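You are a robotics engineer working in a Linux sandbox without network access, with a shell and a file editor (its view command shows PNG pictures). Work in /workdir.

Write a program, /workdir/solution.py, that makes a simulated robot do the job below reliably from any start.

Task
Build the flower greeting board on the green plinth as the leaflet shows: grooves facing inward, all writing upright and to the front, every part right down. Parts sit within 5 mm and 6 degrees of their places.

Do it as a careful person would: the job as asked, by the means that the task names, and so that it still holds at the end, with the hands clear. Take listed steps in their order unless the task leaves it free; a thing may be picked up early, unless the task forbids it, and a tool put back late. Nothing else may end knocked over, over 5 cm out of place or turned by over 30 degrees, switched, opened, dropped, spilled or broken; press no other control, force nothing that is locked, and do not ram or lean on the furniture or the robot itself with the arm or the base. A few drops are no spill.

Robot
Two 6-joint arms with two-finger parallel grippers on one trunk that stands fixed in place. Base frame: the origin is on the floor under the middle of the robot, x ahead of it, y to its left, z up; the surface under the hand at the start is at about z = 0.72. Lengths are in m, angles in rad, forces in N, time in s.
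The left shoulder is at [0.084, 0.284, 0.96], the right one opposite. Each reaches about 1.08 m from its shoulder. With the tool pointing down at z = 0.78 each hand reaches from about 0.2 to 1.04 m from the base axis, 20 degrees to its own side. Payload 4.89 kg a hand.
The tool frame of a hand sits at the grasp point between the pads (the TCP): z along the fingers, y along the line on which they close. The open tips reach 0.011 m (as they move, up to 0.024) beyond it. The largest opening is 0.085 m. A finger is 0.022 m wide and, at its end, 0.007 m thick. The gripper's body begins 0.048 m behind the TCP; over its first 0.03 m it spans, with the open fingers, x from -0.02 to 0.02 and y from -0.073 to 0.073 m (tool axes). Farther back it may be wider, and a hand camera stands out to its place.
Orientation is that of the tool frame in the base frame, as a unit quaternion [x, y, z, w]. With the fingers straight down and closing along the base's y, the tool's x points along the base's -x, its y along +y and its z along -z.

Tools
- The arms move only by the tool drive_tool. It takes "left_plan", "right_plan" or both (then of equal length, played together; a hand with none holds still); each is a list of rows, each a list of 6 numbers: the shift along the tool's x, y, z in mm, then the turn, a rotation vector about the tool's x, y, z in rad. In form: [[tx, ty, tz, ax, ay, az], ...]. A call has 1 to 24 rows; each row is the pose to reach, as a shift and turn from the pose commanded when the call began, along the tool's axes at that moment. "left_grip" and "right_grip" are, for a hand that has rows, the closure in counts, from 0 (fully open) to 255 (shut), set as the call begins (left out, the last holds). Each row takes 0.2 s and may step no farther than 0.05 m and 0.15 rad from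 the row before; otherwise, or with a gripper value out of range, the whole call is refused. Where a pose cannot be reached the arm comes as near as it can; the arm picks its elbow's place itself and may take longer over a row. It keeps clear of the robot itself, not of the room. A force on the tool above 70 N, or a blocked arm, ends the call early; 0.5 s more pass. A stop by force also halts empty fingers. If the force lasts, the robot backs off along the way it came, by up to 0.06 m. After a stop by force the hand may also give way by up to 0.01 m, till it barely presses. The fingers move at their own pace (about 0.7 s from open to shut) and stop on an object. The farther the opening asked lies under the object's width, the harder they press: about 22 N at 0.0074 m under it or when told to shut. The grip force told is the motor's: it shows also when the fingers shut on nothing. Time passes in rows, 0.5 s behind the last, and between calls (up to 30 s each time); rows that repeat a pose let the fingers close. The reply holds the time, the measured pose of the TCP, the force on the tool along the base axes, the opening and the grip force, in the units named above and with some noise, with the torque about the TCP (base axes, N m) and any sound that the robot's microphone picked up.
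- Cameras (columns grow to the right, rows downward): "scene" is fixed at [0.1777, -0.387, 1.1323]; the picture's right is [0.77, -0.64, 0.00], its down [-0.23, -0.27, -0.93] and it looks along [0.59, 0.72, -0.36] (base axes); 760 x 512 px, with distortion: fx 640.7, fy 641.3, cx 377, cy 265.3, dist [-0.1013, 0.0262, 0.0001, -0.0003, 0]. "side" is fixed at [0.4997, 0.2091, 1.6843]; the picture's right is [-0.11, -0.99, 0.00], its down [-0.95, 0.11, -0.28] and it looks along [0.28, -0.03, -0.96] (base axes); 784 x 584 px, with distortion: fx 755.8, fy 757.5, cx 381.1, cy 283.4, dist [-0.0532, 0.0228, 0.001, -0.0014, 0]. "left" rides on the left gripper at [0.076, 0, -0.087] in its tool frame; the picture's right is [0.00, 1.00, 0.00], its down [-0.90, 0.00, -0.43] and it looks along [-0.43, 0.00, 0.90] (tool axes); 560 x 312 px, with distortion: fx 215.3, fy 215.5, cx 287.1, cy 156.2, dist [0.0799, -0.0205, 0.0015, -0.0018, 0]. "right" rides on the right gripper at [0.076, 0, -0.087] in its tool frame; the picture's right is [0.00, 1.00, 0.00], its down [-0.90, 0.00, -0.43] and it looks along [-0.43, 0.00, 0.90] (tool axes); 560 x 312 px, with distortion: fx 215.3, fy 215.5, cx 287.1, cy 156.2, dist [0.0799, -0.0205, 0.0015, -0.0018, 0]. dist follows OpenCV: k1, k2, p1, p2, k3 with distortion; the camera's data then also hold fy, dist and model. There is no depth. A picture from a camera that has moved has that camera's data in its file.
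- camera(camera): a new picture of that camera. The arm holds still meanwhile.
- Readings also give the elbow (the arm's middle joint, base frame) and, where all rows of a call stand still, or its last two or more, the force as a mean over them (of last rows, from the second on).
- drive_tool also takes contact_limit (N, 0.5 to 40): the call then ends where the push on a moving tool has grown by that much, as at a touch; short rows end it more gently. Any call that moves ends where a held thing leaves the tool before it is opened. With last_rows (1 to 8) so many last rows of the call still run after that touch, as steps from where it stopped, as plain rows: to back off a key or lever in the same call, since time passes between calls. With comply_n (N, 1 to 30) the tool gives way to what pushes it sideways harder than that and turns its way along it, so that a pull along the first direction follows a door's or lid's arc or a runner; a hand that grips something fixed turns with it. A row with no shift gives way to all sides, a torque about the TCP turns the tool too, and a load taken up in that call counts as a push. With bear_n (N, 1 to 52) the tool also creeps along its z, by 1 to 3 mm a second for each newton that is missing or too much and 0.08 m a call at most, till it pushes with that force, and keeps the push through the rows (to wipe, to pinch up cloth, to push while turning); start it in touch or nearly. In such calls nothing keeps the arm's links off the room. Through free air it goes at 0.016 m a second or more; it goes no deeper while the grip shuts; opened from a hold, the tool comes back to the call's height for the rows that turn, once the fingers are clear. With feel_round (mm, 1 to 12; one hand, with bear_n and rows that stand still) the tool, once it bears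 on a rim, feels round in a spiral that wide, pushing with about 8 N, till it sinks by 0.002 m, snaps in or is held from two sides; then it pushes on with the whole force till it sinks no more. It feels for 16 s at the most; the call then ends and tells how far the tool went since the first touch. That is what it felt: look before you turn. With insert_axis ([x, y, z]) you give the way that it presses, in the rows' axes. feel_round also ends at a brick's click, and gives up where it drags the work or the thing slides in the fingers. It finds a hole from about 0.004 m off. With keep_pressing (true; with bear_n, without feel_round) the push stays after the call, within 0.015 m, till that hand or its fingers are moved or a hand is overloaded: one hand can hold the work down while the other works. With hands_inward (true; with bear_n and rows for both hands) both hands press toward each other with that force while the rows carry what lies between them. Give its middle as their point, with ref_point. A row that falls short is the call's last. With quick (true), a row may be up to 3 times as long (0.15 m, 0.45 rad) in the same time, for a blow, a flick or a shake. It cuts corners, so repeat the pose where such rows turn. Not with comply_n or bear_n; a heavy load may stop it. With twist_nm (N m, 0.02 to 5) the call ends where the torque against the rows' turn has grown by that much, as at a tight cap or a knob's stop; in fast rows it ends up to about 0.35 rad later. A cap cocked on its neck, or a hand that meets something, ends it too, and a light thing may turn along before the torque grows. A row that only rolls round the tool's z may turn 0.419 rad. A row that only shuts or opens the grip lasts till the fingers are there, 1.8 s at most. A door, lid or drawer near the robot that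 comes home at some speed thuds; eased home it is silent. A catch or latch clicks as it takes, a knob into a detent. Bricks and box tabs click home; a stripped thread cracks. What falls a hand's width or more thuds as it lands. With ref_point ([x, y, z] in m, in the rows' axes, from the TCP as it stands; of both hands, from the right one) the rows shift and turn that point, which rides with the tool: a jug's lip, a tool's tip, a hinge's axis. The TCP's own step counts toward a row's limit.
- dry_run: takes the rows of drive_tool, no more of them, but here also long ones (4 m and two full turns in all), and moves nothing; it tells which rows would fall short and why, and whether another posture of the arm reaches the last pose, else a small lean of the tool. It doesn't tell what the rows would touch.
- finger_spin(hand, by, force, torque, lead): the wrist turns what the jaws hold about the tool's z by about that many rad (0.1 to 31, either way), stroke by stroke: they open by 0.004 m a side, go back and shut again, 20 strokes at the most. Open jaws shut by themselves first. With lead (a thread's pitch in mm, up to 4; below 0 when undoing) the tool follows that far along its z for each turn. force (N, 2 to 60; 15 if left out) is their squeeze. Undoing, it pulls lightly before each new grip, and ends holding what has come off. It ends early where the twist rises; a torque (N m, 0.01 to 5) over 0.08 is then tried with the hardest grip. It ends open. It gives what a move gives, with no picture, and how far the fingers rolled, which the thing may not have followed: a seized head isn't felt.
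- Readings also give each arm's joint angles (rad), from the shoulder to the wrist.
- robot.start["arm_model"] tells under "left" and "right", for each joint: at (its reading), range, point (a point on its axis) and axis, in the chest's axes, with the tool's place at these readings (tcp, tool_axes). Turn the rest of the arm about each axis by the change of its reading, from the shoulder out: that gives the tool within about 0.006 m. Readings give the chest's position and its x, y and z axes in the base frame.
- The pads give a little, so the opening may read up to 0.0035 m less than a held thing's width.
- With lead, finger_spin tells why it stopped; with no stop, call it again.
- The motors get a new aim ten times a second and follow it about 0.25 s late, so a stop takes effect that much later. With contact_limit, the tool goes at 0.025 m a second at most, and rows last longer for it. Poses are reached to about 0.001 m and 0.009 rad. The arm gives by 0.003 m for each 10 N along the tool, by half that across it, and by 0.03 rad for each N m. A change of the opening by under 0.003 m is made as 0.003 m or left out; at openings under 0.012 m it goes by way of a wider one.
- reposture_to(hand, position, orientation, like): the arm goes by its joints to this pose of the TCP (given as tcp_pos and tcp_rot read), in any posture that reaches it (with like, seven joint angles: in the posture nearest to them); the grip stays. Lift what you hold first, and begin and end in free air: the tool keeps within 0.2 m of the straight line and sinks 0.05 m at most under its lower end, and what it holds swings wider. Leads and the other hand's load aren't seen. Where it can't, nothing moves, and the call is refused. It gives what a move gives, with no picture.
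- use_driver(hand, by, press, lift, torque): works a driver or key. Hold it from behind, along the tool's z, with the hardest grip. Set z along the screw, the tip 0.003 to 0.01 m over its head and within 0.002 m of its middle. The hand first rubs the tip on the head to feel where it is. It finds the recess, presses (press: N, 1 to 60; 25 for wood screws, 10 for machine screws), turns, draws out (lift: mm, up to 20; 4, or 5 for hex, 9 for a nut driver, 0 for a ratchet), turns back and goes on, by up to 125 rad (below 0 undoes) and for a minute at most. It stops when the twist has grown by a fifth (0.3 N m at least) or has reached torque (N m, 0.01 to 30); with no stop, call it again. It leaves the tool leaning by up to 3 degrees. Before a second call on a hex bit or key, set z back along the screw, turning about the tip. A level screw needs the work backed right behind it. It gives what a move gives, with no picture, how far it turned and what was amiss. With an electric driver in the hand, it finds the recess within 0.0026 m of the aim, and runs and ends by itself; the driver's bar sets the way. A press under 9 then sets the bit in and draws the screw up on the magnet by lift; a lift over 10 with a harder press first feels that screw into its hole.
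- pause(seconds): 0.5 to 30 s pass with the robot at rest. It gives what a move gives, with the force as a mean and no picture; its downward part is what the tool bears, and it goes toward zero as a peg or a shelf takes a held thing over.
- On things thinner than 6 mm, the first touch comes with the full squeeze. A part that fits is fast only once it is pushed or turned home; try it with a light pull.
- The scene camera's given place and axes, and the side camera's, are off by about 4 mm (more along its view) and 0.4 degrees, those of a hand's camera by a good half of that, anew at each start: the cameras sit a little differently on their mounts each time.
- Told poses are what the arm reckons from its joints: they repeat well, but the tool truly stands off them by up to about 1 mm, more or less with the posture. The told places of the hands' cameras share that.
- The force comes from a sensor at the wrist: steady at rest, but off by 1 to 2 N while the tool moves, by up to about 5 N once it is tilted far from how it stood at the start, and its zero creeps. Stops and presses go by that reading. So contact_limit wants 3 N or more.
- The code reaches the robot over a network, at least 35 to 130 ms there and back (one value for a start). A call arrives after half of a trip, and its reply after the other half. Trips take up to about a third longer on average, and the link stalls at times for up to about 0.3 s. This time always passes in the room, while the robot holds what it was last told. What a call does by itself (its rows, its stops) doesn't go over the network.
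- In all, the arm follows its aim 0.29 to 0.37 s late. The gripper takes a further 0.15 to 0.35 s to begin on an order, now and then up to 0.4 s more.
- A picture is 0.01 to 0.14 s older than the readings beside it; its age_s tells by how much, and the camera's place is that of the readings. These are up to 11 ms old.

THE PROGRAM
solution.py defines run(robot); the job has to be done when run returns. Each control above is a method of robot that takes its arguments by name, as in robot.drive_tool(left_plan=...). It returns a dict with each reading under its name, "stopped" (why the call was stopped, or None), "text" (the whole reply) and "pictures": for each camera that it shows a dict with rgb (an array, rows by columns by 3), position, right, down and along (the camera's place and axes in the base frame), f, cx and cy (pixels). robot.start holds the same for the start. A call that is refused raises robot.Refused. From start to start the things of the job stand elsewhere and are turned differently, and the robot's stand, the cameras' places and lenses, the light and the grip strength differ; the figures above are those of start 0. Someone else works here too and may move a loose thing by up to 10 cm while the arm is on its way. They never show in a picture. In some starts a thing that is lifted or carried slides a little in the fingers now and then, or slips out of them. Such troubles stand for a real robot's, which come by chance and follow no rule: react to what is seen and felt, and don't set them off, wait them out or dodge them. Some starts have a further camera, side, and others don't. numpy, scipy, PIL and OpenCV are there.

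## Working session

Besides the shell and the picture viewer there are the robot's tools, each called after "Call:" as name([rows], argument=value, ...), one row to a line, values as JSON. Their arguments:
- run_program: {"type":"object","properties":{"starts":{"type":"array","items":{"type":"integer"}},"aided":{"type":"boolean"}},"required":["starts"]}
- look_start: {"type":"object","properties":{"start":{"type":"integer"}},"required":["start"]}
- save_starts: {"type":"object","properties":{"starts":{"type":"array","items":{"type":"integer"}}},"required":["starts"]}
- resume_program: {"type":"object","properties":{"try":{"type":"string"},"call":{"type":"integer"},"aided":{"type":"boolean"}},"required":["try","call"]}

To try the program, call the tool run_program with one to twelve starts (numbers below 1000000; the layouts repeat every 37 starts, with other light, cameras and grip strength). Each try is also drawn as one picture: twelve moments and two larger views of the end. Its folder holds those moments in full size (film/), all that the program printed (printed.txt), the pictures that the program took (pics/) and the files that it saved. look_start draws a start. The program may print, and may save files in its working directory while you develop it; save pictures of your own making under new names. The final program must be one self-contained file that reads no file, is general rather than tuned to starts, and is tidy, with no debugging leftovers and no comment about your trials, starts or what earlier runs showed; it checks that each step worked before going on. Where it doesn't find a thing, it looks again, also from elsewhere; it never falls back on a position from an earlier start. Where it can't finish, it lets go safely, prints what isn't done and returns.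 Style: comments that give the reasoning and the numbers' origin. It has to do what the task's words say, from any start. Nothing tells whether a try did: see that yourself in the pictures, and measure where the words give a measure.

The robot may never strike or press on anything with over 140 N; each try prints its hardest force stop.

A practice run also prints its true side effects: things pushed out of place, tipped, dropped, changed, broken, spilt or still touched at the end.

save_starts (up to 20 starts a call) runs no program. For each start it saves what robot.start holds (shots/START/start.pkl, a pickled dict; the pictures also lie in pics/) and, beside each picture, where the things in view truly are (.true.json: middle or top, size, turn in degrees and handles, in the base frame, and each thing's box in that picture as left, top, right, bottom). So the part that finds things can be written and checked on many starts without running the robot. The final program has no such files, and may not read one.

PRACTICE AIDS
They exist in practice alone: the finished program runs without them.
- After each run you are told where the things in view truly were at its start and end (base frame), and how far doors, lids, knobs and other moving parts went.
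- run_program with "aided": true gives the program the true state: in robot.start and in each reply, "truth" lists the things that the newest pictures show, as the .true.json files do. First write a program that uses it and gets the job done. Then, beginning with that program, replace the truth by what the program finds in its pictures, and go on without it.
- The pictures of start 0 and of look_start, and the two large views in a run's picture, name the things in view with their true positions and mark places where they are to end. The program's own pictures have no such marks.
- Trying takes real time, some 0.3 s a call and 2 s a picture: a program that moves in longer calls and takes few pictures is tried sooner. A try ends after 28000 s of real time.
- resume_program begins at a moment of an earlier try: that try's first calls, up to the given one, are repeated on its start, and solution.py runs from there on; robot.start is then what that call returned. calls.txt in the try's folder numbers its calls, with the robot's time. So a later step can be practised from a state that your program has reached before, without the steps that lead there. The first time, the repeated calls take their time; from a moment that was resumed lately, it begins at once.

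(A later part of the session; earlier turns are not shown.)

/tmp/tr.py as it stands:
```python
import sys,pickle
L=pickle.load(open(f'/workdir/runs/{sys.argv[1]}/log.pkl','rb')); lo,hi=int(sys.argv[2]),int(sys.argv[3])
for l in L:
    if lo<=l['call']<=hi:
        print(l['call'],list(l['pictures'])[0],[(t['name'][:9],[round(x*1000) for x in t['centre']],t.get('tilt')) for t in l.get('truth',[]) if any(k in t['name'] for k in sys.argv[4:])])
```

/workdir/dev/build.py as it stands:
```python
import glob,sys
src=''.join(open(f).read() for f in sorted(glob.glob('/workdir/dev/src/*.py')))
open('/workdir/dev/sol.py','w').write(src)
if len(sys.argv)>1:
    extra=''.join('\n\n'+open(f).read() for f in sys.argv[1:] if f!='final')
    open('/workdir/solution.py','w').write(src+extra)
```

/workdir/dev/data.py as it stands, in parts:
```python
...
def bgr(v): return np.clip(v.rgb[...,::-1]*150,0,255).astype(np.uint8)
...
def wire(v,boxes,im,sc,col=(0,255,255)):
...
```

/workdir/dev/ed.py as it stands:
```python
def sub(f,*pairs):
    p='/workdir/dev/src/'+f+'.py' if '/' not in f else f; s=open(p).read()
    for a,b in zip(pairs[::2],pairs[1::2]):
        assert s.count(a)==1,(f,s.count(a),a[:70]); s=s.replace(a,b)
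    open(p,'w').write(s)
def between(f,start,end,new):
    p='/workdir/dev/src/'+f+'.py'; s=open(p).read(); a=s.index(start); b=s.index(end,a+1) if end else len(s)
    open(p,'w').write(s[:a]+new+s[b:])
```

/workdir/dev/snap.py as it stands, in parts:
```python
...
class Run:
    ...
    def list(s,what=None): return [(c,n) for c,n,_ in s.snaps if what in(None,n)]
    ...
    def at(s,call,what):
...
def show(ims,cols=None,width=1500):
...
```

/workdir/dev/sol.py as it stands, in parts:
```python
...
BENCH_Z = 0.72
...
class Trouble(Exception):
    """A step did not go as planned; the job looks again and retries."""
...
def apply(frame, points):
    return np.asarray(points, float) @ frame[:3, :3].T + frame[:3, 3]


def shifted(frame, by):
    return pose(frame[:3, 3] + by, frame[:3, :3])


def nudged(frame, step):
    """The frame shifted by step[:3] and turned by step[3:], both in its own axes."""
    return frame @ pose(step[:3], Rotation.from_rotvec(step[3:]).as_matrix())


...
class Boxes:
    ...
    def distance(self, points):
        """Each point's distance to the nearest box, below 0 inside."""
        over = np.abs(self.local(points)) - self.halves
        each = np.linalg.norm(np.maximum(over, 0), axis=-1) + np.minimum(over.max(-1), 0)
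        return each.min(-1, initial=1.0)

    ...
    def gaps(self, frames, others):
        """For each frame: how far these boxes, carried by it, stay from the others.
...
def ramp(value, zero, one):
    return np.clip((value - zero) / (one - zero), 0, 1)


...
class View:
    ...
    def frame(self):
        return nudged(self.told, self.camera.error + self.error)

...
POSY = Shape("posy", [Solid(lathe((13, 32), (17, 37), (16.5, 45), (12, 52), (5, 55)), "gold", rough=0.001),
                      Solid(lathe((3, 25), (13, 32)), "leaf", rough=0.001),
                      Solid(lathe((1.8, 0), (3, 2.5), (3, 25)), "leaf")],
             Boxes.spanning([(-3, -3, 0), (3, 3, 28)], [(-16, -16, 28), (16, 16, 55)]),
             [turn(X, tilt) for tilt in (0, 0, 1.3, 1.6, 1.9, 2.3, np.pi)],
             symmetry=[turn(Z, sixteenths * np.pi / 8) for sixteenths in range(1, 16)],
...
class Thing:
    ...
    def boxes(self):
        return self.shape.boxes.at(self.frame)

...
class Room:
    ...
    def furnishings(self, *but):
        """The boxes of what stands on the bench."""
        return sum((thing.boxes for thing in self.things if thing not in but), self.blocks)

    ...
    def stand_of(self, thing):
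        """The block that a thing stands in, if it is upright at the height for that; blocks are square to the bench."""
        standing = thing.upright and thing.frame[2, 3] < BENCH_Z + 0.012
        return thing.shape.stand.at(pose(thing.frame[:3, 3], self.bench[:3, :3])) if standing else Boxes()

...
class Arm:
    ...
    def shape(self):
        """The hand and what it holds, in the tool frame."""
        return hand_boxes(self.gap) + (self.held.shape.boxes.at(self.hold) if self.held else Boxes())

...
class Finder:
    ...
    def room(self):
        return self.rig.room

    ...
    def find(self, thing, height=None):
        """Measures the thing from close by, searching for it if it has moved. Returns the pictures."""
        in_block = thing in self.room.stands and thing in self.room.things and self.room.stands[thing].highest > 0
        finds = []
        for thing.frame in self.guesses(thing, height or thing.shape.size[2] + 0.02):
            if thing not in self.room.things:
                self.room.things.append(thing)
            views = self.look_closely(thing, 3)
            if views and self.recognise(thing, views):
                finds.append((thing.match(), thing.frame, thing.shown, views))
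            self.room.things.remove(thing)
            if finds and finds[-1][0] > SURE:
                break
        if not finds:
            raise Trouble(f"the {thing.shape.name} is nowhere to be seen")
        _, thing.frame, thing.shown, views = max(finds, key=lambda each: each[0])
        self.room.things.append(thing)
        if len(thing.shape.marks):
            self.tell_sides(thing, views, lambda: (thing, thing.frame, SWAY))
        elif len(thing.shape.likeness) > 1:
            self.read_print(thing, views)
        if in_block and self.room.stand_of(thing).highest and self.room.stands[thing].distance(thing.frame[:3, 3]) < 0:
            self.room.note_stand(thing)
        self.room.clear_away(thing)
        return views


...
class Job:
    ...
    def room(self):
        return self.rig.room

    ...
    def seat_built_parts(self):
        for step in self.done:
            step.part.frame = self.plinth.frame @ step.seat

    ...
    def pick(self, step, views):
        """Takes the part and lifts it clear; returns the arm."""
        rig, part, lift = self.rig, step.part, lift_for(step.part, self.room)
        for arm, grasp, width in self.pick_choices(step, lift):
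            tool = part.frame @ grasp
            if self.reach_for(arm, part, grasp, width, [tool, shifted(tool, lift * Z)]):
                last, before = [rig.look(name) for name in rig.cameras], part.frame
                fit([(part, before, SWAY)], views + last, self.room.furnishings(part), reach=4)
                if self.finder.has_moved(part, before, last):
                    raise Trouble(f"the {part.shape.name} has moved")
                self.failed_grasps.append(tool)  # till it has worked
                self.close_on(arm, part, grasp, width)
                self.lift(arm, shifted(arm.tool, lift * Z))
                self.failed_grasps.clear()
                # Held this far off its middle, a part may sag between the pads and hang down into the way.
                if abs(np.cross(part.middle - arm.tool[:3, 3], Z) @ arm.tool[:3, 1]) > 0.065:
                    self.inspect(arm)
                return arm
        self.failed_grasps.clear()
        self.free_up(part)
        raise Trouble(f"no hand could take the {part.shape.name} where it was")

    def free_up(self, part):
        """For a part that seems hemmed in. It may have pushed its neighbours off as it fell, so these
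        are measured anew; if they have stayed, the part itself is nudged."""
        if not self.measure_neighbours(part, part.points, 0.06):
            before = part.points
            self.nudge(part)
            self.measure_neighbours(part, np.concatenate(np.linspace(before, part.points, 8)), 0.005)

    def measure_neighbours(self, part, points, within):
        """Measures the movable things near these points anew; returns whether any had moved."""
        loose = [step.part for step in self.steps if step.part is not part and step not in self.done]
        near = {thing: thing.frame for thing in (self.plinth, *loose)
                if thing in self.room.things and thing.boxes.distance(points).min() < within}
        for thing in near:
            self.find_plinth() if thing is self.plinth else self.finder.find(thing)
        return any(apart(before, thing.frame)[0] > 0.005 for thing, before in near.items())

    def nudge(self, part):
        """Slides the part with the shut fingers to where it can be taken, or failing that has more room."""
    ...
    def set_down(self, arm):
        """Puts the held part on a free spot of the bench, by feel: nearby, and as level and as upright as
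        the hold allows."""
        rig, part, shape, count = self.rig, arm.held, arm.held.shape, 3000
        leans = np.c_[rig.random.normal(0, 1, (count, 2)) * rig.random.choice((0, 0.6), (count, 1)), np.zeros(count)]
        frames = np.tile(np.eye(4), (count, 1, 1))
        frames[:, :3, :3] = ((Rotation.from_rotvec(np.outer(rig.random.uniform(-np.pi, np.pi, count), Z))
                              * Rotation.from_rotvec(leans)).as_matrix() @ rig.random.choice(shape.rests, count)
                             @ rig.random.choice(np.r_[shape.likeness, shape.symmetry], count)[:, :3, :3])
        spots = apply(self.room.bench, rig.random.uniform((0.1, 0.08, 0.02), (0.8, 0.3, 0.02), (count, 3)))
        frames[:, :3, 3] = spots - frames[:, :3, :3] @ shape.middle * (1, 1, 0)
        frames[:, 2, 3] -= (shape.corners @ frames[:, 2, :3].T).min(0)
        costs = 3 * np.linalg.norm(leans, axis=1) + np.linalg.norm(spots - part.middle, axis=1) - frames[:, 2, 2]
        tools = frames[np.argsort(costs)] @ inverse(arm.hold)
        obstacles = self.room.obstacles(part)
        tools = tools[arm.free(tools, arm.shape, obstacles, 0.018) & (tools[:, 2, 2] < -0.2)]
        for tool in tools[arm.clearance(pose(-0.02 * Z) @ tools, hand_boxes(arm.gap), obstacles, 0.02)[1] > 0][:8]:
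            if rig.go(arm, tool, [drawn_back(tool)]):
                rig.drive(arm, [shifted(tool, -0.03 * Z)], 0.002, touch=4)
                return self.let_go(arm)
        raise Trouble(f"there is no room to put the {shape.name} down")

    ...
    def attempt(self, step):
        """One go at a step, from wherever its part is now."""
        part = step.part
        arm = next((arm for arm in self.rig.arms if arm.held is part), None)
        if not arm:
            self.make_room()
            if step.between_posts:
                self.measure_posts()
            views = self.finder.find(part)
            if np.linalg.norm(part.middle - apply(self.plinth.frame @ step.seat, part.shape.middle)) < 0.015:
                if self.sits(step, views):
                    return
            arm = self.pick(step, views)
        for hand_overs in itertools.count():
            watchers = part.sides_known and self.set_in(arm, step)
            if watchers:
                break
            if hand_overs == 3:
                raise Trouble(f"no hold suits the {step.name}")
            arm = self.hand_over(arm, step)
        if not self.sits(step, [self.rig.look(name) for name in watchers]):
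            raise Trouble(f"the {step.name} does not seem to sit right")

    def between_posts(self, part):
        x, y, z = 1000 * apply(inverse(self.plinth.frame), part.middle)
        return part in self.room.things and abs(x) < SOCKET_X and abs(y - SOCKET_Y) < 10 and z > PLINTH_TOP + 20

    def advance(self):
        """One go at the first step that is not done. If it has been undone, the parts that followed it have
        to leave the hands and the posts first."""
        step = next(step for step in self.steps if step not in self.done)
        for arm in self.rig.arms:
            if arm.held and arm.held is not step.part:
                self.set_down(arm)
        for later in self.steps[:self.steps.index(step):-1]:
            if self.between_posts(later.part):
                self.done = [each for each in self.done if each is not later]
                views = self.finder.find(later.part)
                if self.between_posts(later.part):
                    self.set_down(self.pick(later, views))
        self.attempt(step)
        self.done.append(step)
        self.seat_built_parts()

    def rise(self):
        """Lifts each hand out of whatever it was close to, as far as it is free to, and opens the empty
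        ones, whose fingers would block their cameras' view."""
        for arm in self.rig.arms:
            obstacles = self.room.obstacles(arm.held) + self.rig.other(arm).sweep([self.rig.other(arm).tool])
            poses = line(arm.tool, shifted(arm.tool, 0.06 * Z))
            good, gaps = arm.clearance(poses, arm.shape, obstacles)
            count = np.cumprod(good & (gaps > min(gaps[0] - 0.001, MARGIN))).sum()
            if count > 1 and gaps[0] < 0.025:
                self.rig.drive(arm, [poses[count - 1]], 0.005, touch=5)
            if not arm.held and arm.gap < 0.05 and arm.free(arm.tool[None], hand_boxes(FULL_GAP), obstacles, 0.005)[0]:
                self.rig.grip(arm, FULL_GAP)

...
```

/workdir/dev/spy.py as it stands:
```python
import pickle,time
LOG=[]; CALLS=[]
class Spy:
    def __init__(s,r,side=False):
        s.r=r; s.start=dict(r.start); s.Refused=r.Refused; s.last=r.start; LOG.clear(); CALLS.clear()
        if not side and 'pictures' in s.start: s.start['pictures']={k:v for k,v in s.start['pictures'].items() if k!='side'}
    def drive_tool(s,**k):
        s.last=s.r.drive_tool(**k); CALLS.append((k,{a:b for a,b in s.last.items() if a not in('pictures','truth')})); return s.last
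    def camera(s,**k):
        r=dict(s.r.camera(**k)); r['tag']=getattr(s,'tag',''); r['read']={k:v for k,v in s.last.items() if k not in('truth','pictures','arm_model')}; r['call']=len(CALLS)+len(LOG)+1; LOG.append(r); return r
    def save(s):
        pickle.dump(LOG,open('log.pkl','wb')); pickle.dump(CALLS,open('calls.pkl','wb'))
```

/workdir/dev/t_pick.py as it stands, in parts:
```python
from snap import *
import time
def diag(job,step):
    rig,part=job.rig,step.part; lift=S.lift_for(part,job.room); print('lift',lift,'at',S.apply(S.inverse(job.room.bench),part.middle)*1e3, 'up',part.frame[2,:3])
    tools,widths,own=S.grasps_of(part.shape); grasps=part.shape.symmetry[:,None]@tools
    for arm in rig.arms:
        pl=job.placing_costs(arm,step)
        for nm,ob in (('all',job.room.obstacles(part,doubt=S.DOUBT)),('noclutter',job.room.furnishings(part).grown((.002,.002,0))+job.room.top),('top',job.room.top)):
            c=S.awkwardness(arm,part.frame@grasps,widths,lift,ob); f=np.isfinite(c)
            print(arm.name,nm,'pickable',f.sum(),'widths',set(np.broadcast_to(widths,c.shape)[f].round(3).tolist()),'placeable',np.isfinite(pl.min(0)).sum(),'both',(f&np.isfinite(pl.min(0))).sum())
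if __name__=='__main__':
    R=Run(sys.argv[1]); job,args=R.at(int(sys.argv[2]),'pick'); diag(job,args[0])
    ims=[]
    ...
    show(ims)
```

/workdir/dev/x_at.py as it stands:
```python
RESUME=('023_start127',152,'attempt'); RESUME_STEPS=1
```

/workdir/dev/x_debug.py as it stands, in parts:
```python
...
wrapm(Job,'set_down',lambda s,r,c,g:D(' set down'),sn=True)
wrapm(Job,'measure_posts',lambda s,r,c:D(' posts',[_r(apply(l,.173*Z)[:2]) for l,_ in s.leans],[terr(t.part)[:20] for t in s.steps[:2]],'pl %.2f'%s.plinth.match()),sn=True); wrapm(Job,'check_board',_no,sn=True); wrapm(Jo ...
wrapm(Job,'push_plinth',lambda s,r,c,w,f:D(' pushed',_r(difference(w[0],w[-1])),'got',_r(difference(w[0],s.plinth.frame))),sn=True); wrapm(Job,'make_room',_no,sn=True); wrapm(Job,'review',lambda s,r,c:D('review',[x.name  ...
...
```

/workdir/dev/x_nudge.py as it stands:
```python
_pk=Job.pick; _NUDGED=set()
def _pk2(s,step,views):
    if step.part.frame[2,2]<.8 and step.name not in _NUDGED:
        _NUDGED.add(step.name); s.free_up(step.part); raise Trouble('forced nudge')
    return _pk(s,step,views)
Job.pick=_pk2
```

Call:
resume_program(try="023_start127", call=154, aided=true)

```text
start 127: the program ran to its end; ended at 843 s after 241 calls; force stops 0; side effects: none; picture: runs/027_start127/film.png
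truly, at the start (base frame, m): green plinth middle [0.8, 0.153, 0.734], turned -97.0 degrees; red lettered panel middle [0.618, 0.355, 0.759], turned -90.0 degrees; blue lettered panel middle [0.682, 0.355, 0.759], turned -90.0 degrees; gold grooved post middle [0.735, -0.065, 0.812], turned -180.0 degrees; yellow posy middle [0.696, 0.109, 0.748], turned 18.0 degrees; gold grooved post middle [0.735, -0.145, 0.812], turned -180.0 degrees; yellow posy middle [0.596, -0.242, 0.748], turned 118.0 degrees; pink flower crown middle [0.591, 0.097, 0.751], turned -86.0 degrees; white name card middle [0.62, -0.105, 0.745], turned -90.0 degrees; narrow pink petal cup middle [0.695, -0.242, 0.749], turned -90.0 degrees; sleeve with two leaves middle [0.695, -0.325, 0.747], turned -90.0 degrees; stem with a brass nut middle [0.777, -0.242, 0.772], turned -90.0 degrees; flower board leaflet middle [0.978, 0.24, 0.853], turned -90.0 degrees; wide red petal cup middle [0.777, -0.33, 0.747], turned -90.0 degrees; pale green calyx middle [0.695, -0.412, 0.738], turned -90.0 degrees; cream light bud middle [0.777, -0.41, 0.752], turned -90.0 degrees
truly, at the end (base frame, m): green plinth middle [0.801, 0.153, 0.734], turned -97.0 degrees; red lettered panel middle [0.82, 0.152, 0.781], turned -97.0 degrees; blue lettered panel middle [0.682, 0.355, 0.759], turned -90.0 degrees; gold grooved post middle [0.832, 0.252, 0.813], turned -97.0 degrees; yellow posy middle [0.647, 0.11, 0.736], turned -95.0 degrees; gold grooved post middle [0.809, 0.052, 0.812], turned 83.0 degrees; yellow posy middle [0.596, -0.242, 0.748], turned 118.0 degrees; pink flower crown middle [0.591, 0.097, 0.751], turned -86.0 degrees; white name card middle [0.62, -0.105, 0.745], turned -90.0 degrees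; flower board leaflet middle [0.978, 0.24, 0.853], turned -90.0 degrees; narrow pink petal cup middle [0.695, -0.242, 0.749], turned -90.0 degrees; stem with a brass nut middle [0.777, -0.242, 0.772], turned -90.0 degrees
no hand could take the red panel where it was; trying again
no hand could take the red panel where it was; trying again
no hand could take the red panel where it was; trying again
done ['left post', 'right post', 'red panel']
```

```bash
cd /workdir; cut -c1-150 runs/027_start127/debug.txt | grep -v "sides\|recognise\|gauge\|posts\|found b" | head -60
```

```text
   0  327s STEP red panel
  26  377s  found red panel False 5 err[1.0 -0.2 -0.4] yaw 179.9 tilt 112.6/68
  47  423s  found posy True 3 err[1.4 0.6 0.4] yaw -177.4 tilt 85.0/86
  47  423s  ! pick no hand could take the red panel where it was
  47  423s STEP red panel
  65  457s  found red panel False 5 err[1.2 0.5 -0.9] yaw -180.0 tilt 112.5/68
  83  495s  found posy True 3 err[0.7 0.5 0.1] yaw -177.6 tilt 87.0/86
  87  515s   felt 4 short [0.3 -0.1 3.2] F [-0.3, -0.1, 0.3]
  89  522s  NUDGED [-3.7 -30.5 0.0]
  95  532s  ! pick no hand could take the red panel where it was
  96  536s STEP red panel
 114  570s  found red panel False 5 err[1.3 -0.5 0.4] yaw 179.6 tilt 111.6/69
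 133  613s  found posy True 3 err[1.3 0.4 0.3] yaw -177.8 tilt 86.0/86
 137  632s   felt 4 short [-0.2 0.5 2.1] F [0.0, -0.3, 0.4]
 139  641s  NUDGED [-8.1 -59.1 0.0]
 146  656s  ! pick no hand could take the red panel where it was
 147  660s STEP red panel
 163  688s  found red panel False 3 err[1.9 -0.3 0.0] yaw 179.2 tilt 90.0/90
 172  709s   felt 4 short [1.0 -0.0 7.8] F [-1.0, -0.5, 0.9]
 174  713s  closed right gap 66.4 tcp [-75 16 33] z [-0.00 -1.00 0.00] look 8 sc28/30 ri52/53 le33/43 si25/25 e66/77 err[2.0 0.6 -0.9] yaw 179.6 tilt 
 215  802s  closed left gap 5.1 tcp [-28 0 65] z [-0.13 0.00 -0.99] look ri29/35 le63/81 le80/84 e0/0 err[-0.9 -1.3 -1.1] yaw -0.7 tilt 35.0/35
 217  806s  handed right -> left
 241  843s  sits red panel True 0.81 le39/39 sc14/14 si15/15 ri31/33 e0/0 [0.0 -0.2 -1.1 9.1 -7.9 2.4] [0.69 -0.00 0.02 -0.00][-2 -0]
 241  843s DONE red panel err[0.7 0.1 -1.0] yaw 0.2 tilt 0.7/0 cpu 104
 241  843s END cpu 104 rss 594
```

```bash
cd /workdir/dev; export PYTHONPATH=.:$PYTHONPATH; python - <<'E'
from snap import *
R=Run('023_start128'); print(R.list('attempt'),R.list('review'))
E
echo "RESUME=('023_start128',319,'attempt'); RESUME_STEPS=1" > x_at.py; python build.py spy.py x_debug.py x_resume.py x_at.py; sed -n 324,329p ../runs/023_start128/calls.txt; sed -n 544,548p ../runs/023_start128/calls.txt
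```

```text
[(53, 'attempt'), (72, 'attempt'), (113, 'attempt'), (131, 'attempt'), (170, 'attempt'), (200, 'attempt'), (247, 'attempt'), (292, 'attempt'), (319, 'attempt'), (393, 'attempt'), (429, 'attempt'), (461, 'attempt'), (485, 'attempt')] [(536, 'review')]
324 663.3 s drive_tool
325 665.3 s drive_tool
326 667.6 s drive_tool
327 670.2 s drive_tool
328 675.7 s drive_tool
329 675.7 s camera
544 1110.2 s camera
545 1114.1 s drive_tool
546 1114.1 s camera
547 1118.6 s drive_tool
548 1118.7 s camera
```

Call:
resume_program(try="023_start128", call=327, aided=true)

```text
start 128: the program ran to its end; ended at 812 s after 76 calls; force stops 0; side effects: none; picture: runs/028_start128/film.png
truly, at the start (base frame, m): green plinth middle [0.767, 0.129, 0.734], turned -83.0 degrees; red lettered panel middle [0.618, 0.355, 0.759], turned -90.0 degrees; blue lettered panel middle [0.682, 0.355, 0.759], turned -90.0 degrees; gold grooved post middle [0.735, -0.065, 0.812], turned -180.0 degrees; yellow posy middle [0.853, -0.054, 0.748], turned -13.0 degrees; gold grooved post middle [0.735, -0.145, 0.812], turned -180.0 degrees; yellow posy middle [0.684, -0.188, 0.748], turned -113.0 degrees; pink flower crown middle [0.625, 0.081, 0.751], turned 85.0 degrees; white name card middle [0.62, -0.105, 0.745], turned -90.0 degrees; narrow pink petal cup middle [0.695, -0.242, 0.749], turned -90.0 degrees; sleeve with two leaves middle [0.695, -0.325, 0.747], turned -90.0 degrees; stem with a brass nut middle [0.777, -0.242, 0.772], turned -90.0 degrees; wide red petal cup middle [0.777, -0.33, 0.747], turned -90.0 degrees; pale green calyx middle [0.695, -0.412, 0.738], turned -90.0 degrees; cream light bud middle [0.777, -0.41, 0.752], turned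 -90.0 degrees; white battery with a red end middle [0.62, -0.495, 0.733], turned -90.0 degrees
truly, at the end (base frame, m): green plinth middle [0.767, 0.129, 0.734], turned -83.0 degrees; red lettered panel middle [0.786, 0.132, 0.781], turned -83.0 degrees; blue lettered panel middle [0.786, 0.132, 0.847], turned -83.0 degrees; gold grooved post middle [0.774, 0.231, 0.812], turned -83.0 degrees; yellow posy middle [0.853, -0.054, 0.748], turned -13.0 degrees; gold grooved post middle [0.799, 0.032, 0.812], turned 97.0 degrees; yellow posy middle [0.684, -0.188, 0.748], turned -113.0 degrees; pink flower crown middle [0.786, 0.131, 0.914], turned -83.0 degrees; white name card middle [0.62, -0.105, 0.745], turned -90.0 degrees; flower board leaflet middle [0.978, 0.232, 0.853], turned -87.0 degrees; narrow pink petal cup middle [0.695, -0.242, 0.749], turned -90.0 degrees; stem with a brass nut middle [0.777, -0.242, 0.772], turned -90.0 degrees
done ['left post', 'right post', 'red panel', 'blue panel', 'crown']
```

```bash
cd /workdir; cut -c1-190 runs/028_start128/debug.txt | grep -v "sides\|recognise\|found b" | head -40
```

```text
   0  670s STEP crown
   9  685s  posts ['[-100.4 19.6]', '[100.4 19.6]'] ['err[-0.7 0.6 0.5] ya', 'err[-0.4 -0.3 -0.5] '] pl 0.58
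  25  719s  found crown True 3 err[-1.2 0.6 -0.6] yaw -179.8 tilt 2.0/0
  33  736s  closed right gap 31.9 tcp [99 0 29] z [-0.87 0.00 -0.50] look 50/62 ri113/121 le123/145 si78/90 e49/89 err[-1.2 0.4 -1.2] yaw -179.8 tilt 0.7/0
  40  751s  gauge 0.73 ri61/62 le104/120 le88/148 e0/0 slid [3 1 -44 1 -487 -9] err[0.2 13.5 -11.6] yaw 179.3 tilt 27.8/26 | pl 0.58 e35/70
  46  761s  gauge 0.74 ri64/68 le126/175 le96/125 e1/10 slid [0 0 1 4 6 -3] err[-7.0 14.9 -5.8] yaw 179.3 tilt 14.4/13 | pl 0.58 e35/70
  51  777s  closed left gap 31.9 tcp [-3 0 40] z [0.13 0.00 -0.99] look ri64/68 le126/175 le96/125 e1/10 err[-6.7 15.1 -5.7] yaw 179.3 tilt 14.4/13
  53  782s  handed right -> left
  62  795s  gauge 0.84 le18/29 sc50/52 si62/67 ri141/156 e32/40 slid [16 1 2 -0 18 -2] err[-1.0 -0.7 -0.4] yaw -179.9 tilt 1.0/1 | pl 0.77 e41/44
  67  798s  gauge 0.83 le17/29 sc56/61 si63/70 ri147/163 e31/43 slid [0 -0 0 0 2 0] err[-0.7 -0.0 -0.1] yaw 179.6 tilt 0.1/0 | pl 0.76 e39/41
  76  811s  sits crown True 0.86 le97/109 sc64/71 si96/109 ri162/180 e38/58 [0.8 -0.4 0.4 10.6 0.7 1.6] None
  76  811s DONE crown err[-0.7 -0.1 -0.6] yaw 0.3 tilt 0.6/0 cpu 19
  76  811s END cpu 19 rss 468
```

```bash
cd /workdir/dev; echo "RESUME=('023_start128',536,'review'); RESUME_STEPS=0" > x_at.py; python build.py spy.py x_debug.py x_resume.py x_at.py
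```

```text
(no output)
```

Call:
resume_program(try="023_start128", call=546, aided=true)

```text
start 128: the program ran to its end; ended at 2643 s after 626 calls; force stops 0; side effects: none; picture: runs/029_start128/film.png
truly, at the start (base frame, m): green plinth middle [0.767, 0.129, 0.734], turned -83.0 degrees; red lettered panel middle [0.618, 0.355, 0.759], turned -90.0 degrees; blue lettered panel middle [0.682, 0.355, 0.759], turned -90.0 degrees; gold grooved post middle [0.735, -0.065, 0.812], turned -180.0 degrees; yellow posy middle [0.853, -0.054, 0.748], turned -13.0 degrees; gold grooved post middle [0.735, -0.145, 0.812], turned -180.0 degrees; yellow posy middle [0.684, -0.188, 0.748], turned -113.0 degrees; pink flower crown middle [0.625, 0.081, 0.751], turned 85.0 degrees; white name card middle [0.62, -0.105, 0.745], turned -90.0 degrees; narrow pink petal cup middle [0.695, -0.242, 0.749], turned -90.0 degrees; sleeve with two leaves middle [0.695, -0.325, 0.747], turned -90.0 degrees; stem with a brass nut middle [0.777, -0.242, 0.772], turned -90.0 degrees; wide red petal cup middle [0.777, -0.33, 0.747], turned -90.0 degrees; pale green calyx middle [0.695, -0.412, 0.738], turned -90.0 degrees; cream light bud middle [0.777, -0.41, 0.752], turned -90.0 degrees; white battery with a red end middle [0.62, -0.495, 0.733], turned -90.0 degrees
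truly, at the end (base frame, m): green plinth middle [0.767, 0.129, 0.734], turned -83.0 degrees; red lettered panel middle [0.787, 0.132, 0.781], turned -83.0 degrees; blue lettered panel middle [0.838, 0.409, 0.722], turned -87.0 degrees; gold grooved post middle [0.775, 0.231, 0.812], turned -83.0 degrees; yellow posy middle [0.75, 0.039, 0.756], turned -39.0 degrees; gold grooved post middle [0.799, 0.033, 0.812], turned 97.0 degrees; yellow posy middle [0.729, 0.213, 0.756], turned 4.0 degrees; pink flower crown middle [0.826, 0.469, 0.756], turned -79.0 degrees; white name card middle [0.736, 0.125, 0.758], turned -83.0 degrees; flower board leaflet middle [0.98, 0.231, 0.853], turned -87.0 degrees
no hand could take the blue panel where it was; trying again
no hand could take the blue panel where it was; trying again
no hand could take the blue panel where it was; trying again
no hand could take the blue panel where it was; trying again
no hand could take the blue panel where it was; trying again
no hand could take the blue panel where it was; trying again
no hand could take the blue panel where it was; trying again
no hand could take the blue panel where it was; trying again
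no hand could take the blue panel where it was; trying again
no hand could take the blue panel where it was; trying again
no hand could take the blue panel where it was; trying again
no hand could take the blue panel where it was; trying again
no hand could take the blue panel where it was; trying again
no hand could take the blue panel where it was; trying again
Stopped no hand could take the blue panel where it was
done ['left post', 'right post', 'red panel', 'left posy', 'right posy', 'name card']
```

```bash
cd /workdir; cut -c1-170 runs/029_start128/debug.txt | grep -v "sides\|recognise\|found bo" | head -50
```

```text
   7 1124s  sits crown True 0.91 le150/159 le183/191 sc95/105 e39/47 [0.2 0.1 1.1 25.8 1.0 -0.1] None
   7 1124s  sits left posy True 0.73 le27/30 le21/24 sc17/20 si13/13 e0/0 [0.1 0.3 0.1 -3.2 0.1 -0.6] None
   7 1124s  sits right posy True 0.73 le24/29 le24/24 sc20/23 si4/4 e0/0 [0.3 0.0 0.4 -0.8 0.3 -0.3] None
   7 1124s  sits name card True 0.78 le27/28 le21/22 sc16/16 e15/16 [0.5 -0.6 -0.4 30.2 -5.1 -4.3] [0.24 -0.00 -0.21 -0.00][0 1]
   7 1124s review ['blue panel']
  13 1134s  found crown True 3 err[-1.2 0.3 -0.8] yaw 0.2 tilt 1.8/0
  21 1147s  closed left gap 31.9 tcp [-0 0 34] z [0.00 0.00 -1.00] look sc95/104 ri11/11 le80/95 si87/101 e35/48 err[-1.2 -0.0 -0.6] yaw 0.5 tilt 1.5/0
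  24 1157s   felt 4 short [0.7 0.3 13.0] F [1.1, 0.5, 0.7]
  26 1162s  set down
  26 1162s STEP blue panel
  34 1176s  posts ['[-100.1 20.0]', '[100.3 19.8]'] ['err[-1.1 0.4 0.6] ya', 'err[-0.4 -0.2 0.5] y'] pl 0.86
  42 1191s  found blue panel False 4 err[-0.6 0.7 -0.9] yaw 0.1 tilt 91.9/90
  55 1223s  found crown True 3 err[-0.3 -0.4 -2.8] yaw 1.0 tilt 0.9/1
  59 1243s   felt 4 short [-0.6 0.4 4.5] F [0.5, 0.3, 0.5]
  61 1250s  NUDGED [-4.0 29.9 0.0]
  73 1272s  found crown True 3 err[-0.7 0.9 -2.4] yaw -0.1 tilt 0.7/1
  73 1272s  ! pick no hand could take the blue panel where it was
  74 1277s STEP blue panel
  83 1298s  posts ['[-100.2 20.2]', '[100.3 19.9]'] ['err[-1.1 0.4 0.6] ya', 'err[-0.3 -0.3 0.5] y'] pl 0.89
  89 1308s  found blue panel False 3 err[-0.9 0.9 0.1] yaw -0.5 tilt 90.0/90
 103 1345s  found crown True 3 err[0.1 0.3 -2.6] yaw 0.7 tilt 1.1/1
 107 1367s   felt 4 short [-0.0 0.1 1.6] F [0.5, 0.1, 0.3]
 109 1374s  NUDGED [-3.4 39.8 0.0]
 123 1408s  found crown True 3 err[-0.5 1.3 -1.3] yaw 0.3 tilt 1.3/1
 123 1408s  ! pick no hand could take the blue panel where it was
 125 1417s STEP blue panel
 133 1431s  posts ['[-100.1 20.2]', '[100.4 20.0]'] ['err[-1.3 0.4 0.6] ya', 'err[-0.5 -0.3 0.5] y'] pl 0.88
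 139 1442s  found blue panel False 3 err[-1.0 0.9 0.3] yaw 180.0 tilt 90.0/90
 151 1471s  found crown True 3 err[-0.5 1.0 -2.1] yaw 0.1 tilt 1.0/1
 155 1492s   felt 4 short [-0.0 0.1 2.1] F [0.5, 0.6, 1.7]
 157 1498s  NUDGED [6.6 -18.8 0.0]
 171 1533s  found crown True 3 err[-0.8 1.1 -1.8] yaw -0.7 tilt 1.8/1
 171 1533s  ! pick no hand could take the blue panel where it was
 172 1538s STEP blue panel
 180 1555s  posts ['[-100.1 20.3]', '[100.2 20.2]'] ['err[-1.0 0.5 0.5] ya', 'err[-0.1 -0.1 0.5] y'] pl 0.83
 186 1566s  found blue panel False 3 err[-0.3 1.0 -1.8] yaw -179.4 tilt 90.8/90
 199 1600s  found crown True 3 err[-1.0 -0.2 -2.8] yaw -0.1 tilt 0.5/1
 203 1620s   felt 4 short [-0.0 -0.3 4.4] F [1.4, 0.2, 0.7]
 205 1627s  NUDGED [-3.4 39.3 0.0]
 211 1636s  found crown True 3 err[-1.0 0.2 -1.3] yaw 179.5 tilt 1.9/2
 211 1636s  ! pick no hand could take the blue panel where it was
 212 1641s STEP blue panel
 220 1655s  posts ['[-100.2 20.2]', '[100.3 19.9]'] ['err[-1.1 0.5 0.6] ya', 'err[-0.4 -0.1 0.5] y'] pl 0.87
 226 1668s  found blue panel False 3 err[-1.1 0.6 0.3] yaw -179.5 tilt 90.0/90
 238 1696s  found crown True 3 err[-0.1 0.9 -2.2] yaw -0.6 tilt 2.5/2
 245 1728s  NUDGED [-1.8 19.8 0.0]
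 252 1742s  found crown True 3 err[-0.5 0.5 -2.0] yaw -0.4 tilt 2.3/2
 252 1742s  ! pick no hand could take the blue panel where it was
 253 1748s STEP blue panel
 261 1765s  posts ['[-100.1 20.3]', '[100.2 20.2]'] ['err[-1.0 0.5 0.5] ya', 'err[-0.1 -0.0 0.5] y'] pl 0.84
```

```bash
cd /workdir/dev; export PYTHONPATH=.:$PYTHONPATH; python /tmp/tr.py 029_start128 1 700 blue crown | grep blue | grep pink | awk '{k=$3$4$5$6$7$8$9$10$11$12$13$14; if(k!=p)print; p=k}' | cut -c1-140 | head -20; cat > /tmp/c.py <<'E'
from snap import *
from t_pick import diag
import pickle
R=Run('029_start128'); R.start=Run('023_start128').start; P=R.list('pick'); print([c for c,_ in P]); ims=[]
for c in (P[1][0],P[4][0],P[-1][0]):
    job,args=R.at(c,'pick'); diag(job,args[0])
    for v in args[1][:2]:
        v.rgb; im=cv2.resize(bgr(v),None,fx=1.2,fy=1.2); wire(v,job.room.furnishings(),im,1.2); wire(v,job.room.clutter,im,1.2,(255,0,255)); ims.append(im[::-1,::-1])
show(ims)
E
python /tmp/c.py
```

```text
3 left [('blue lett', [849, 148, 722], 90), ('pink flow', [787, 132, 914], 0)]
28 left [('blue lett', [849, 148, 722], 90), ('pink flow', [836, 351, 754], 1)]
63 left [('blue lett', [848, 170, 722], 90), ('pink flow', [836, 360, 754], 1)]
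111 left [('blue lett', [846, 204, 722], 90), ('pink flow', [835, 383, 754], 1)]
159 left [('blue lett', [849, 199, 722], 90), ('pink flow', [837, 381, 754], 1)]
207 left [('blue lett', [847, 233, 722], 90), ('pink flow', [833, 404, 754], 2)]
248 left [('blue lett', [846, 248, 722], 90), ('pink flow', [832, 414, 754], 2)]
292 left [('blue lett', [846, 264, 722], 90), ('pink flow', [831, 423, 754], 2)]
334 left [('blue lett', [844, 286, 722], 90), ('pink flow', [829, 437, 754], 2)]
387 left [('blue lett', [846, 322, 722], 90), ('pink flow', [829, 459, 754], 4)]
455 left [('blue lett', [844, 355, 722], 90), ('pink flow', [829, 472, 754], 6)]
512 left [('blue lett', [843, 387, 722], 90), ('pink flow', [829, 469, 756], 0)]
583 left [('blue lett', [840, 401, 722], 90), ('pink flow', [827, 471, 756], 0)]
622 left [('blue lett', [838, 409, 722], 90), ('pink flow', [826, 469, 756], 0)]
[13, 42, 89, 139, 186, 226, 271, 312, 366, 407, 435, 490, 537, 569, 607]
lift 0.07 at [346.42 304.71   1.13] up [ 0.01  1.   -0.03]
left all pickable 0 widths set() placeable 269 both 0
left noclutter pickable 0 widths set() placeable 269 both 0
left top pickable 0 widths set() placeable 269 both 0
right all pickable 0 widths set() placeable 80 both 0
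right noclutter pickable 0 widths set() placeable 80 both 0
right top pickable 0 widths set() placeable 80 both 0
lift 0.08000000000000002 at [295.18 305.45   0.24] up [ 0.    1.   -0.01]
left all pickable 0 widths set() placeable 267 both 0
left noclutter pickable 0 widths set() placeable 267 both 0
left top pickable 0 widths set() placeable 267 both 0
right all pickable 0 widths set() placeable 80 both 0
right noclutter pickable 0 widths set() placeable 80 both 0
right top pickable 0 widths set() placeable 80 both 0
lift 0.08500000000000002 at [ 94.11 297.75   1.4 ] up [0. 1. 0.]
left all pickable 0 widths set() placeable 269 both 0
left noclutter pickable 0 widths set() placeable 269 both 0
left top pickable 14 widths {0.066} placeable 269 both 0
right all pickable 0 widths set() placeable 80 both 0
right noclutter pickable 0 widths set() placeable 80 both 0
right top pickable 0 widths set() placeable 80 both 0
```

View /workdir/v.png

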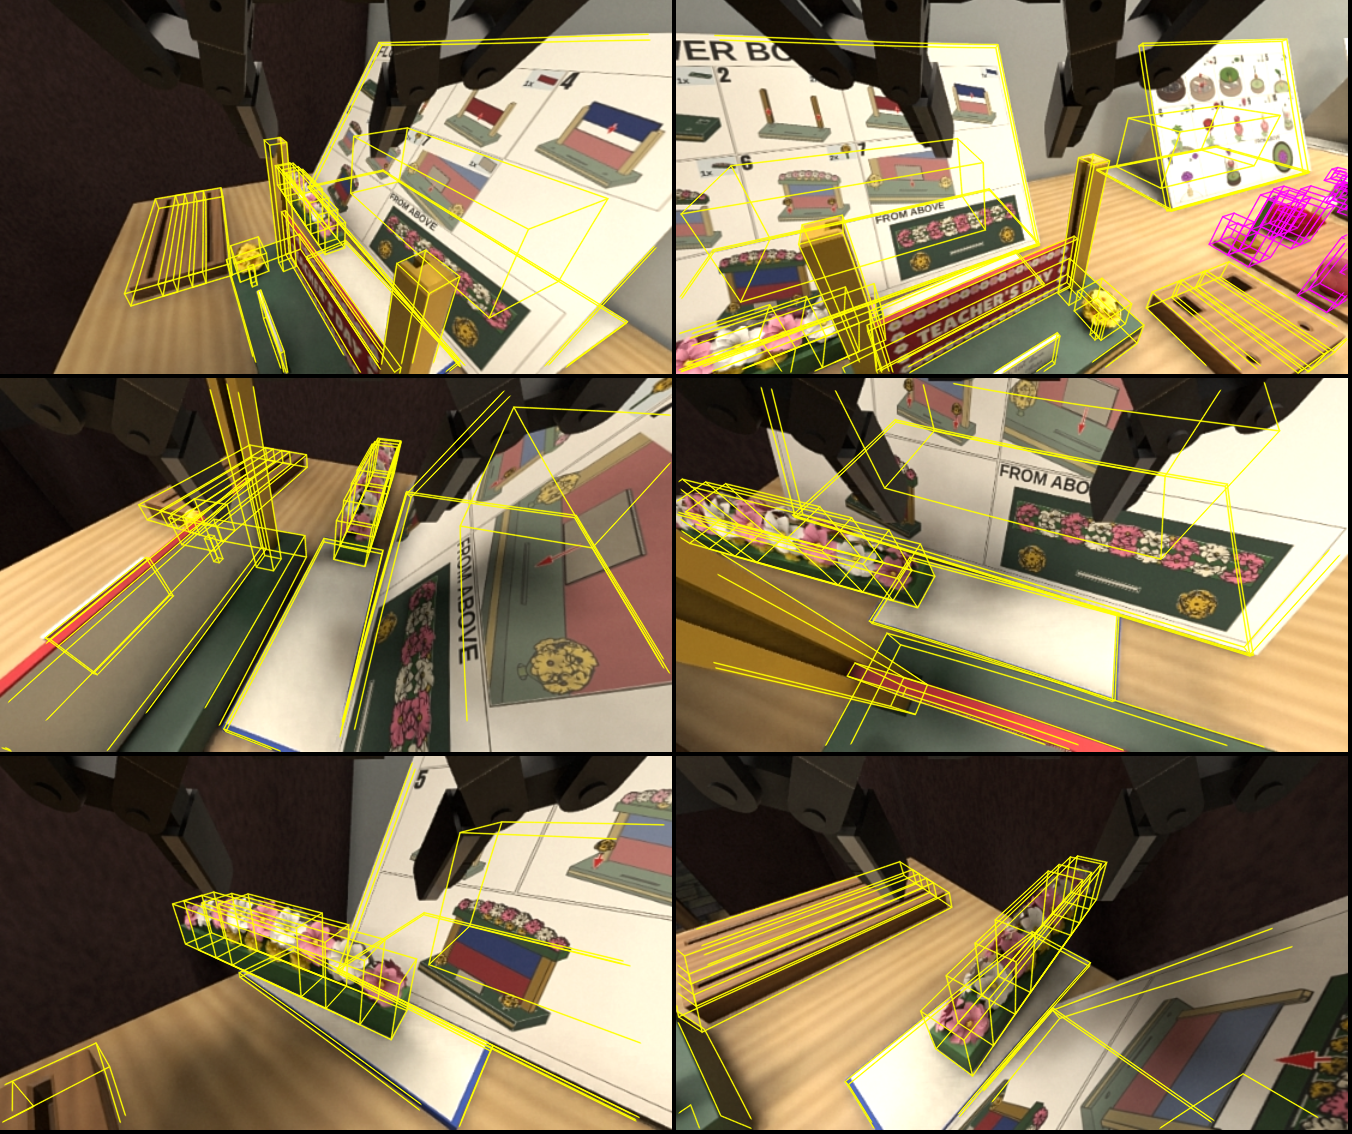

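```bash
cd /workdir/dev; export PYTHONPATH=.:$PYTHONPATH; cat > /tmp/e.py <<'E'
from ed import *
sub('85_find','''        if in_block and self.room.stand_of''','''        # A thin part's height comes out up to 2 mm low, but none lies within the bench.
        thing.frame = shifted(thing.frame, max(BENCH_Z - apply(thing.frame, thing.shape.corners)[:, 2].min(), 0) * Z)
        if in_block and self.room.stand_of''')
sub('90_job',
'''        """Takes the part and lifts it clear; returns the arm."""
''','''        """Takes the part and lifts it clear; returns the arm, or None if no hand can get at it."""
''',
'''        self.failed_grasps.clear()
        self.free_up(part)
        raise Trouble(f"no hand could take the {part.shape.name} where it was")
''','''        self.failed_grasps.clear()
        return None

    def put_aside(self, step, views):
        """Moves a part to a free spot of the bench; returns whether a hand could get at it."""
        arm = self.pick(step, views)
        if arm:
            self.set_down(arm)
            self.finder.find(step.part)
        return bool(arm)
''',
'''        """For a part that seems hemmed in. It may have pushed its neighbours off as it fell, so these
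        are measured anew; if they have stayed, the part itself is nudged."""
        if not self.measure_neighbours(part, part.points, 0.06):
            before = part.points
            self.nudge(part)
            self.measure_neighbours(part, np.concatenate(np.linspace(before, part.points, 8)), 0.005)
''','''        """For a part that seems hemmed in. It may have pushed its neighbours off as it fell, so these are
        measured anew. If they have stayed, a loose one that touches it is put aside, or else the part is nudged."""
        if self.measure_neighbours(part, part.points, 0.06):
            return
        for step in self.loose_steps(part):
            other = step.part
            if other.shape is not POSY and not self.room.stand_of(other).highest:
                if other.shape.boxes.gaps(other.frame[None], part.boxes)[0] < 0.01:
                    if self.put_aside(step, self.finder.find(other)):
                        return
        before = part.points
        self.nudge(part)
        self.measure_neighbours(part, np.concatenate(np.linspace(before, part.points, 8)), 0.005)

    def loose_steps(self, but):
        return [step for step in self.steps
                if step not in self.done and step.part is not but and step.part in self.room.things]
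''',
'''        loose = [step.part for step in self.steps if step.part is not part and step not in self.done]
        near = {thing: thing.frame for thing in (self.plinth, *loose)
                if thing in self.room.things and thing.boxes.distance(points).min() < within}
''','''        near = {thing: thing.frame for thing in (self.plinth, *(step.part for step in self.loose_steps(part)))
                if thing.boxes.distance(points).min() < within}
''',
'''            arm = self.pick(step, views)
        for hand_overs in itertools.count():
''','''            arm = self.pick(step, views)
            if not arm:
                self.free_up(part)
                raise Trouble(f"no hand could take the {part.shape.name} where it was")
        for hand_overs in itertools.count():
''',
'''        costs = 3 * np.linalg.norm(leans, axis=1) + np.linalg.norm(spots - part.middle, axis=1) - frames[:, 2, 2]
''','''        costs = (3 * np.linalg.norm(leans, axis=1) + np.linalg.norm(spots - part.middle, axis=1) - frames[:, 2, 2]
                 + 0.5 * ramp(shape.boxes.gaps(frames, self.room.furnishings(part)), 0.06, 0.015))
''',
'''by feel: nearby, and as level and as upright as
        the hold allows."""''','''by feel: nearby, with room round it, and as level
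        and as upright as the hold allows."""''')
between('90_job','    def advance(self):','    def rise(self):','''    def advance(self):
        """One go at the first step that is not done. If it has come undone, the parts that followed it have
        to leave the hands and the posts first, to spots where its own part has not fallen."""
        step = next(step for step in self.steps if step not in self.done)
        holders = [arm for arm in self.rig.arms if arm.held and arm.held is not step.part]
        stacked = [later for later in self.steps[:self.steps.index(step):-1] if self.between_posts(later.part)]
        if holders or stacked:
            self.finder.find(step.part)
        for arm in holders:
            self.set_down(arm)
        for later in stacked:
            self.done = [each for each in self.done if each is not later]
            views = self.finder.find(later.part)
            if self.between_posts(later.part) and not self.put_aside(later, views):
                raise Trouble(f"the {later.name} cannot be taken off again")
        self.attempt(step)
        self.done.append(step)
        self.seat_built_parts()

''')
sub('./x_nudge.py',"s.free_up(step.part)","s.free_up(step.part)")
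E
python /tmp/e.py; sed -i "s/wrapm(Job,'pick',_no,sn=True)/wrapm(Job,'pick',lambda s,r,c,*a:r or D(' ! NO PICK'),sn=True)/" x_debug.py; python build.py spy.py x_debug.py x_resume.py x_at.py; python -c "import sol"
```

```text
(no output)
```

Call:
resume_program(try="023_start128", call=546, aided=true)

```text
start 128: the program ran to its end; ended at 1596 s after 222 calls; force stops 0; side effects: none; picture: runs/030_start128/film.png
truly, at the start (base frame, m): green plinth middle [0.767, 0.129, 0.734], turned -83.0 degrees; red lettered panel middle [0.618, 0.355, 0.759], turned -90.0 degrees; blue lettered panel middle [0.682, 0.355, 0.759], turned -90.0 degrees; gold grooved post middle [0.735, -0.065, 0.812], turned -180.0 degrees; yellow posy middle [0.853, -0.054, 0.748], turned -13.0 degrees; gold grooved post middle [0.735, -0.145, 0.812], turned -180.0 degrees; yellow posy middle [0.684, -0.188, 0.748], turned -113.0 degrees; pink flower crown middle [0.625, 0.081, 0.751], turned 85.0 degrees; white name card middle [0.62, -0.105, 0.745], turned -90.0 degrees; narrow pink petal cup middle [0.695, -0.242, 0.749], turned -90.0 degrees; sleeve with two leaves middle [0.695, -0.325, 0.747], turned -90.0 degrees; stem with a brass nut middle [0.777, -0.242, 0.772], turned -90.0 degrees; wide red petal cup middle [0.777, -0.33, 0.747], turned -90.0 degrees; pale green calyx middle [0.695, -0.412, 0.738], turned -90.0 degrees; cream light bud middle [0.777, -0.41, 0.752], turned -90.0 degrees; white battery with a red end middle [0.62, -0.495, 0.733], turned -90.0 degrees
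truly, at the end (base frame, m): green plinth middle [0.767, 0.129, 0.734], turned -83.0 degrees; red lettered panel middle [0.787, 0.132, 0.781], turned -83.0 degrees; blue lettered panel middle [0.787, 0.131, 0.847], turned -83.0 degrees; gold grooved post middle [0.774, 0.231, 0.812], turned -83.0 degrees; yellow posy middle [0.75, 0.039, 0.756], turned -38.0 degrees; gold grooved post middle [0.799, 0.033, 0.812], turned 97.0 degrees; yellow posy middle [0.728, 0.212, 0.756], turned 6.0 degrees; pink flower crown middle [0.786, 0.132, 0.914], turned -83.0 degrees; white name card middle [0.736, 0.125, 0.758], turned -83.0 degrees; flower board leaflet middle [0.978, 0.232, 0.853], turned -87.0 degrees; stem with a brass nut middle [0.777, -0.242, 0.772], turned -90.0 degrees; narrow pink petal cup middle [0.695, -0.242, 0.749], turned -90.0 degrees
no hand could take the blue panel where it was; trying again
done ['left post', 'right post', 'red panel', 'left posy', 'right posy', 'name card', 'blue panel', 'crown']
```

```bash
cd /workdir; cut -c1-130 runs/030_start128/debug.txt | grep -v "sides\|recognise\|found bo\|posts\|gauge" | head -50
```

```text
   7 1124s  sits crown True 0.91 le149/158 le183/191 sc96/105 e40/47 [0.2 0.0 1.0 26.0 0.9 0.4] None
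   7 1124s  sits left posy True 0.71 le27/30 le20/24 sc17/20 si11/12 e0/0 [0.2 0.2 0.6 -3.2 -0.9 0.3] None
   7 1124s  sits right posy True 0.72 le25/29 le22/24 sc20/23 si4/4 e0/0 [0.1 0.2 0.3 -0.4 -0.2 0.9] None
   7 1124s  sits name card True 0.79 le27/27 le22/22 sc16/16 e16/16 [0.5 -0.5 -0.4 35.7 -2.4 -3.9] [0.22 -0.00 -0.20 -0.00][0 1]
   7 1124s review ['blue panel']
  17 1142s  found blue panel False 5 err[-1.0 0.9 2.5] yaw -179.9 tilt 87.7/90
  23 1154s  found crown True 3 err[-1.5 0.5 -1.4] yaw 0.1 tilt 0.9/0
  31 1168s  closed left gap 31.9 tcp [0 -0 34] z [-0.00 0.00 -1.00] look sc94/104 ri11/11 le78/91 si93/108 e32/48 err[-2.0 0.0 -0.
  34 1179s   felt 4 short [-0.3 -0.0 3.6] F [0.7, 0.3, 0.4]
  36 1183s  set down
  43 1199s  found crown True 3 err[-0.3 0.0 11.3] yaw 0.0 tilt 93.2/94
  43 1199s STEP blue panel
  60 1239s  found blue panel False 4 err[-0.7 0.7 2.4] yaw 0.1 tilt 92.1/90
  60 1239s  ! NO PICK
  71 1278s   felt 4 short [0.4 0.4 2.4] F [0.1, 0.0, 0.7]
  74 1290s  NUDGED [-15.0 129.8 0.0]
  81 1308s  ! attempt no hand could take the blue panel where it was
  82 1313s STEP blue panel
  99 1348s  found blue panel False 4 err[-0.2 1.1 1.6] yaw 179.9 tilt 91.0/90
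 107 1363s   felt 4 short [0.8 0.4 7.4] F [-0.1, -0.1, 1.7]
 109 1367s  closed left gap 66.0 tcp [75 16 33] z [-0.00 -1.00 0.00] look 128 sc5/5 ri4/8 le80/86 si46/47 e115/125 err[0.4 1.1 0.0
 148 1453s  closed right gap 4.8 tcp [-26 0 57] z [-0.38 0.00 -0.92] look le32/36 ri95/95 ri78/84 e31/33 err[0.3 0.5 0.8] yaw 0.2 
 150 1458s  handed left -> right
 167 1487s  sits blue panel True 0.85 ri78/78 sc29/30 si33/33 le31/40 e0/0 [0.1 0.1 -0.6 0.9 12.3 6.1] [0.96 -0.00 0.05 -0.00][2 2
 167 1487s DONE blue panel err[-0.7 0.1 -0.7] yaw -0.5 tilt 0.7/0 cpu 59
 167 1487s STEP crown
 183 1519s  found crown True 3 err[-0.3 0.3 11.5] yaw 0.1 tilt 92.9/94
 191 1534s  closed left gap 61.9 tcp [0 4 31] z [-0.00 -1.00 0.00] look sc100/104 ri3/3 le119/145 si83/84 e24/42 err[-1.9 1.5 3.7]
 203 1566s  closed right gap 31.9 tcp [57 0 34] z [-0.13 0.00 -0.99] look le50/69 ri113/151 ri74/94 e6/15 err[0.8 -0.9 -0.5] yaw -
 205 1571s  handed left -> right
 222 1595s  sits crown True 0.89 ri76/87 sc88/97 si103/111 le193/203 e35/44 [-0.5 0.3 0.4 17.6 -0.0 4.1] None
 222 1595s DONE crown err[-0.2 0.4 -0.6] yaw 0.5 tilt 1.0/0 cpu 73
 222 1595s END cpu 73 rss 513
```

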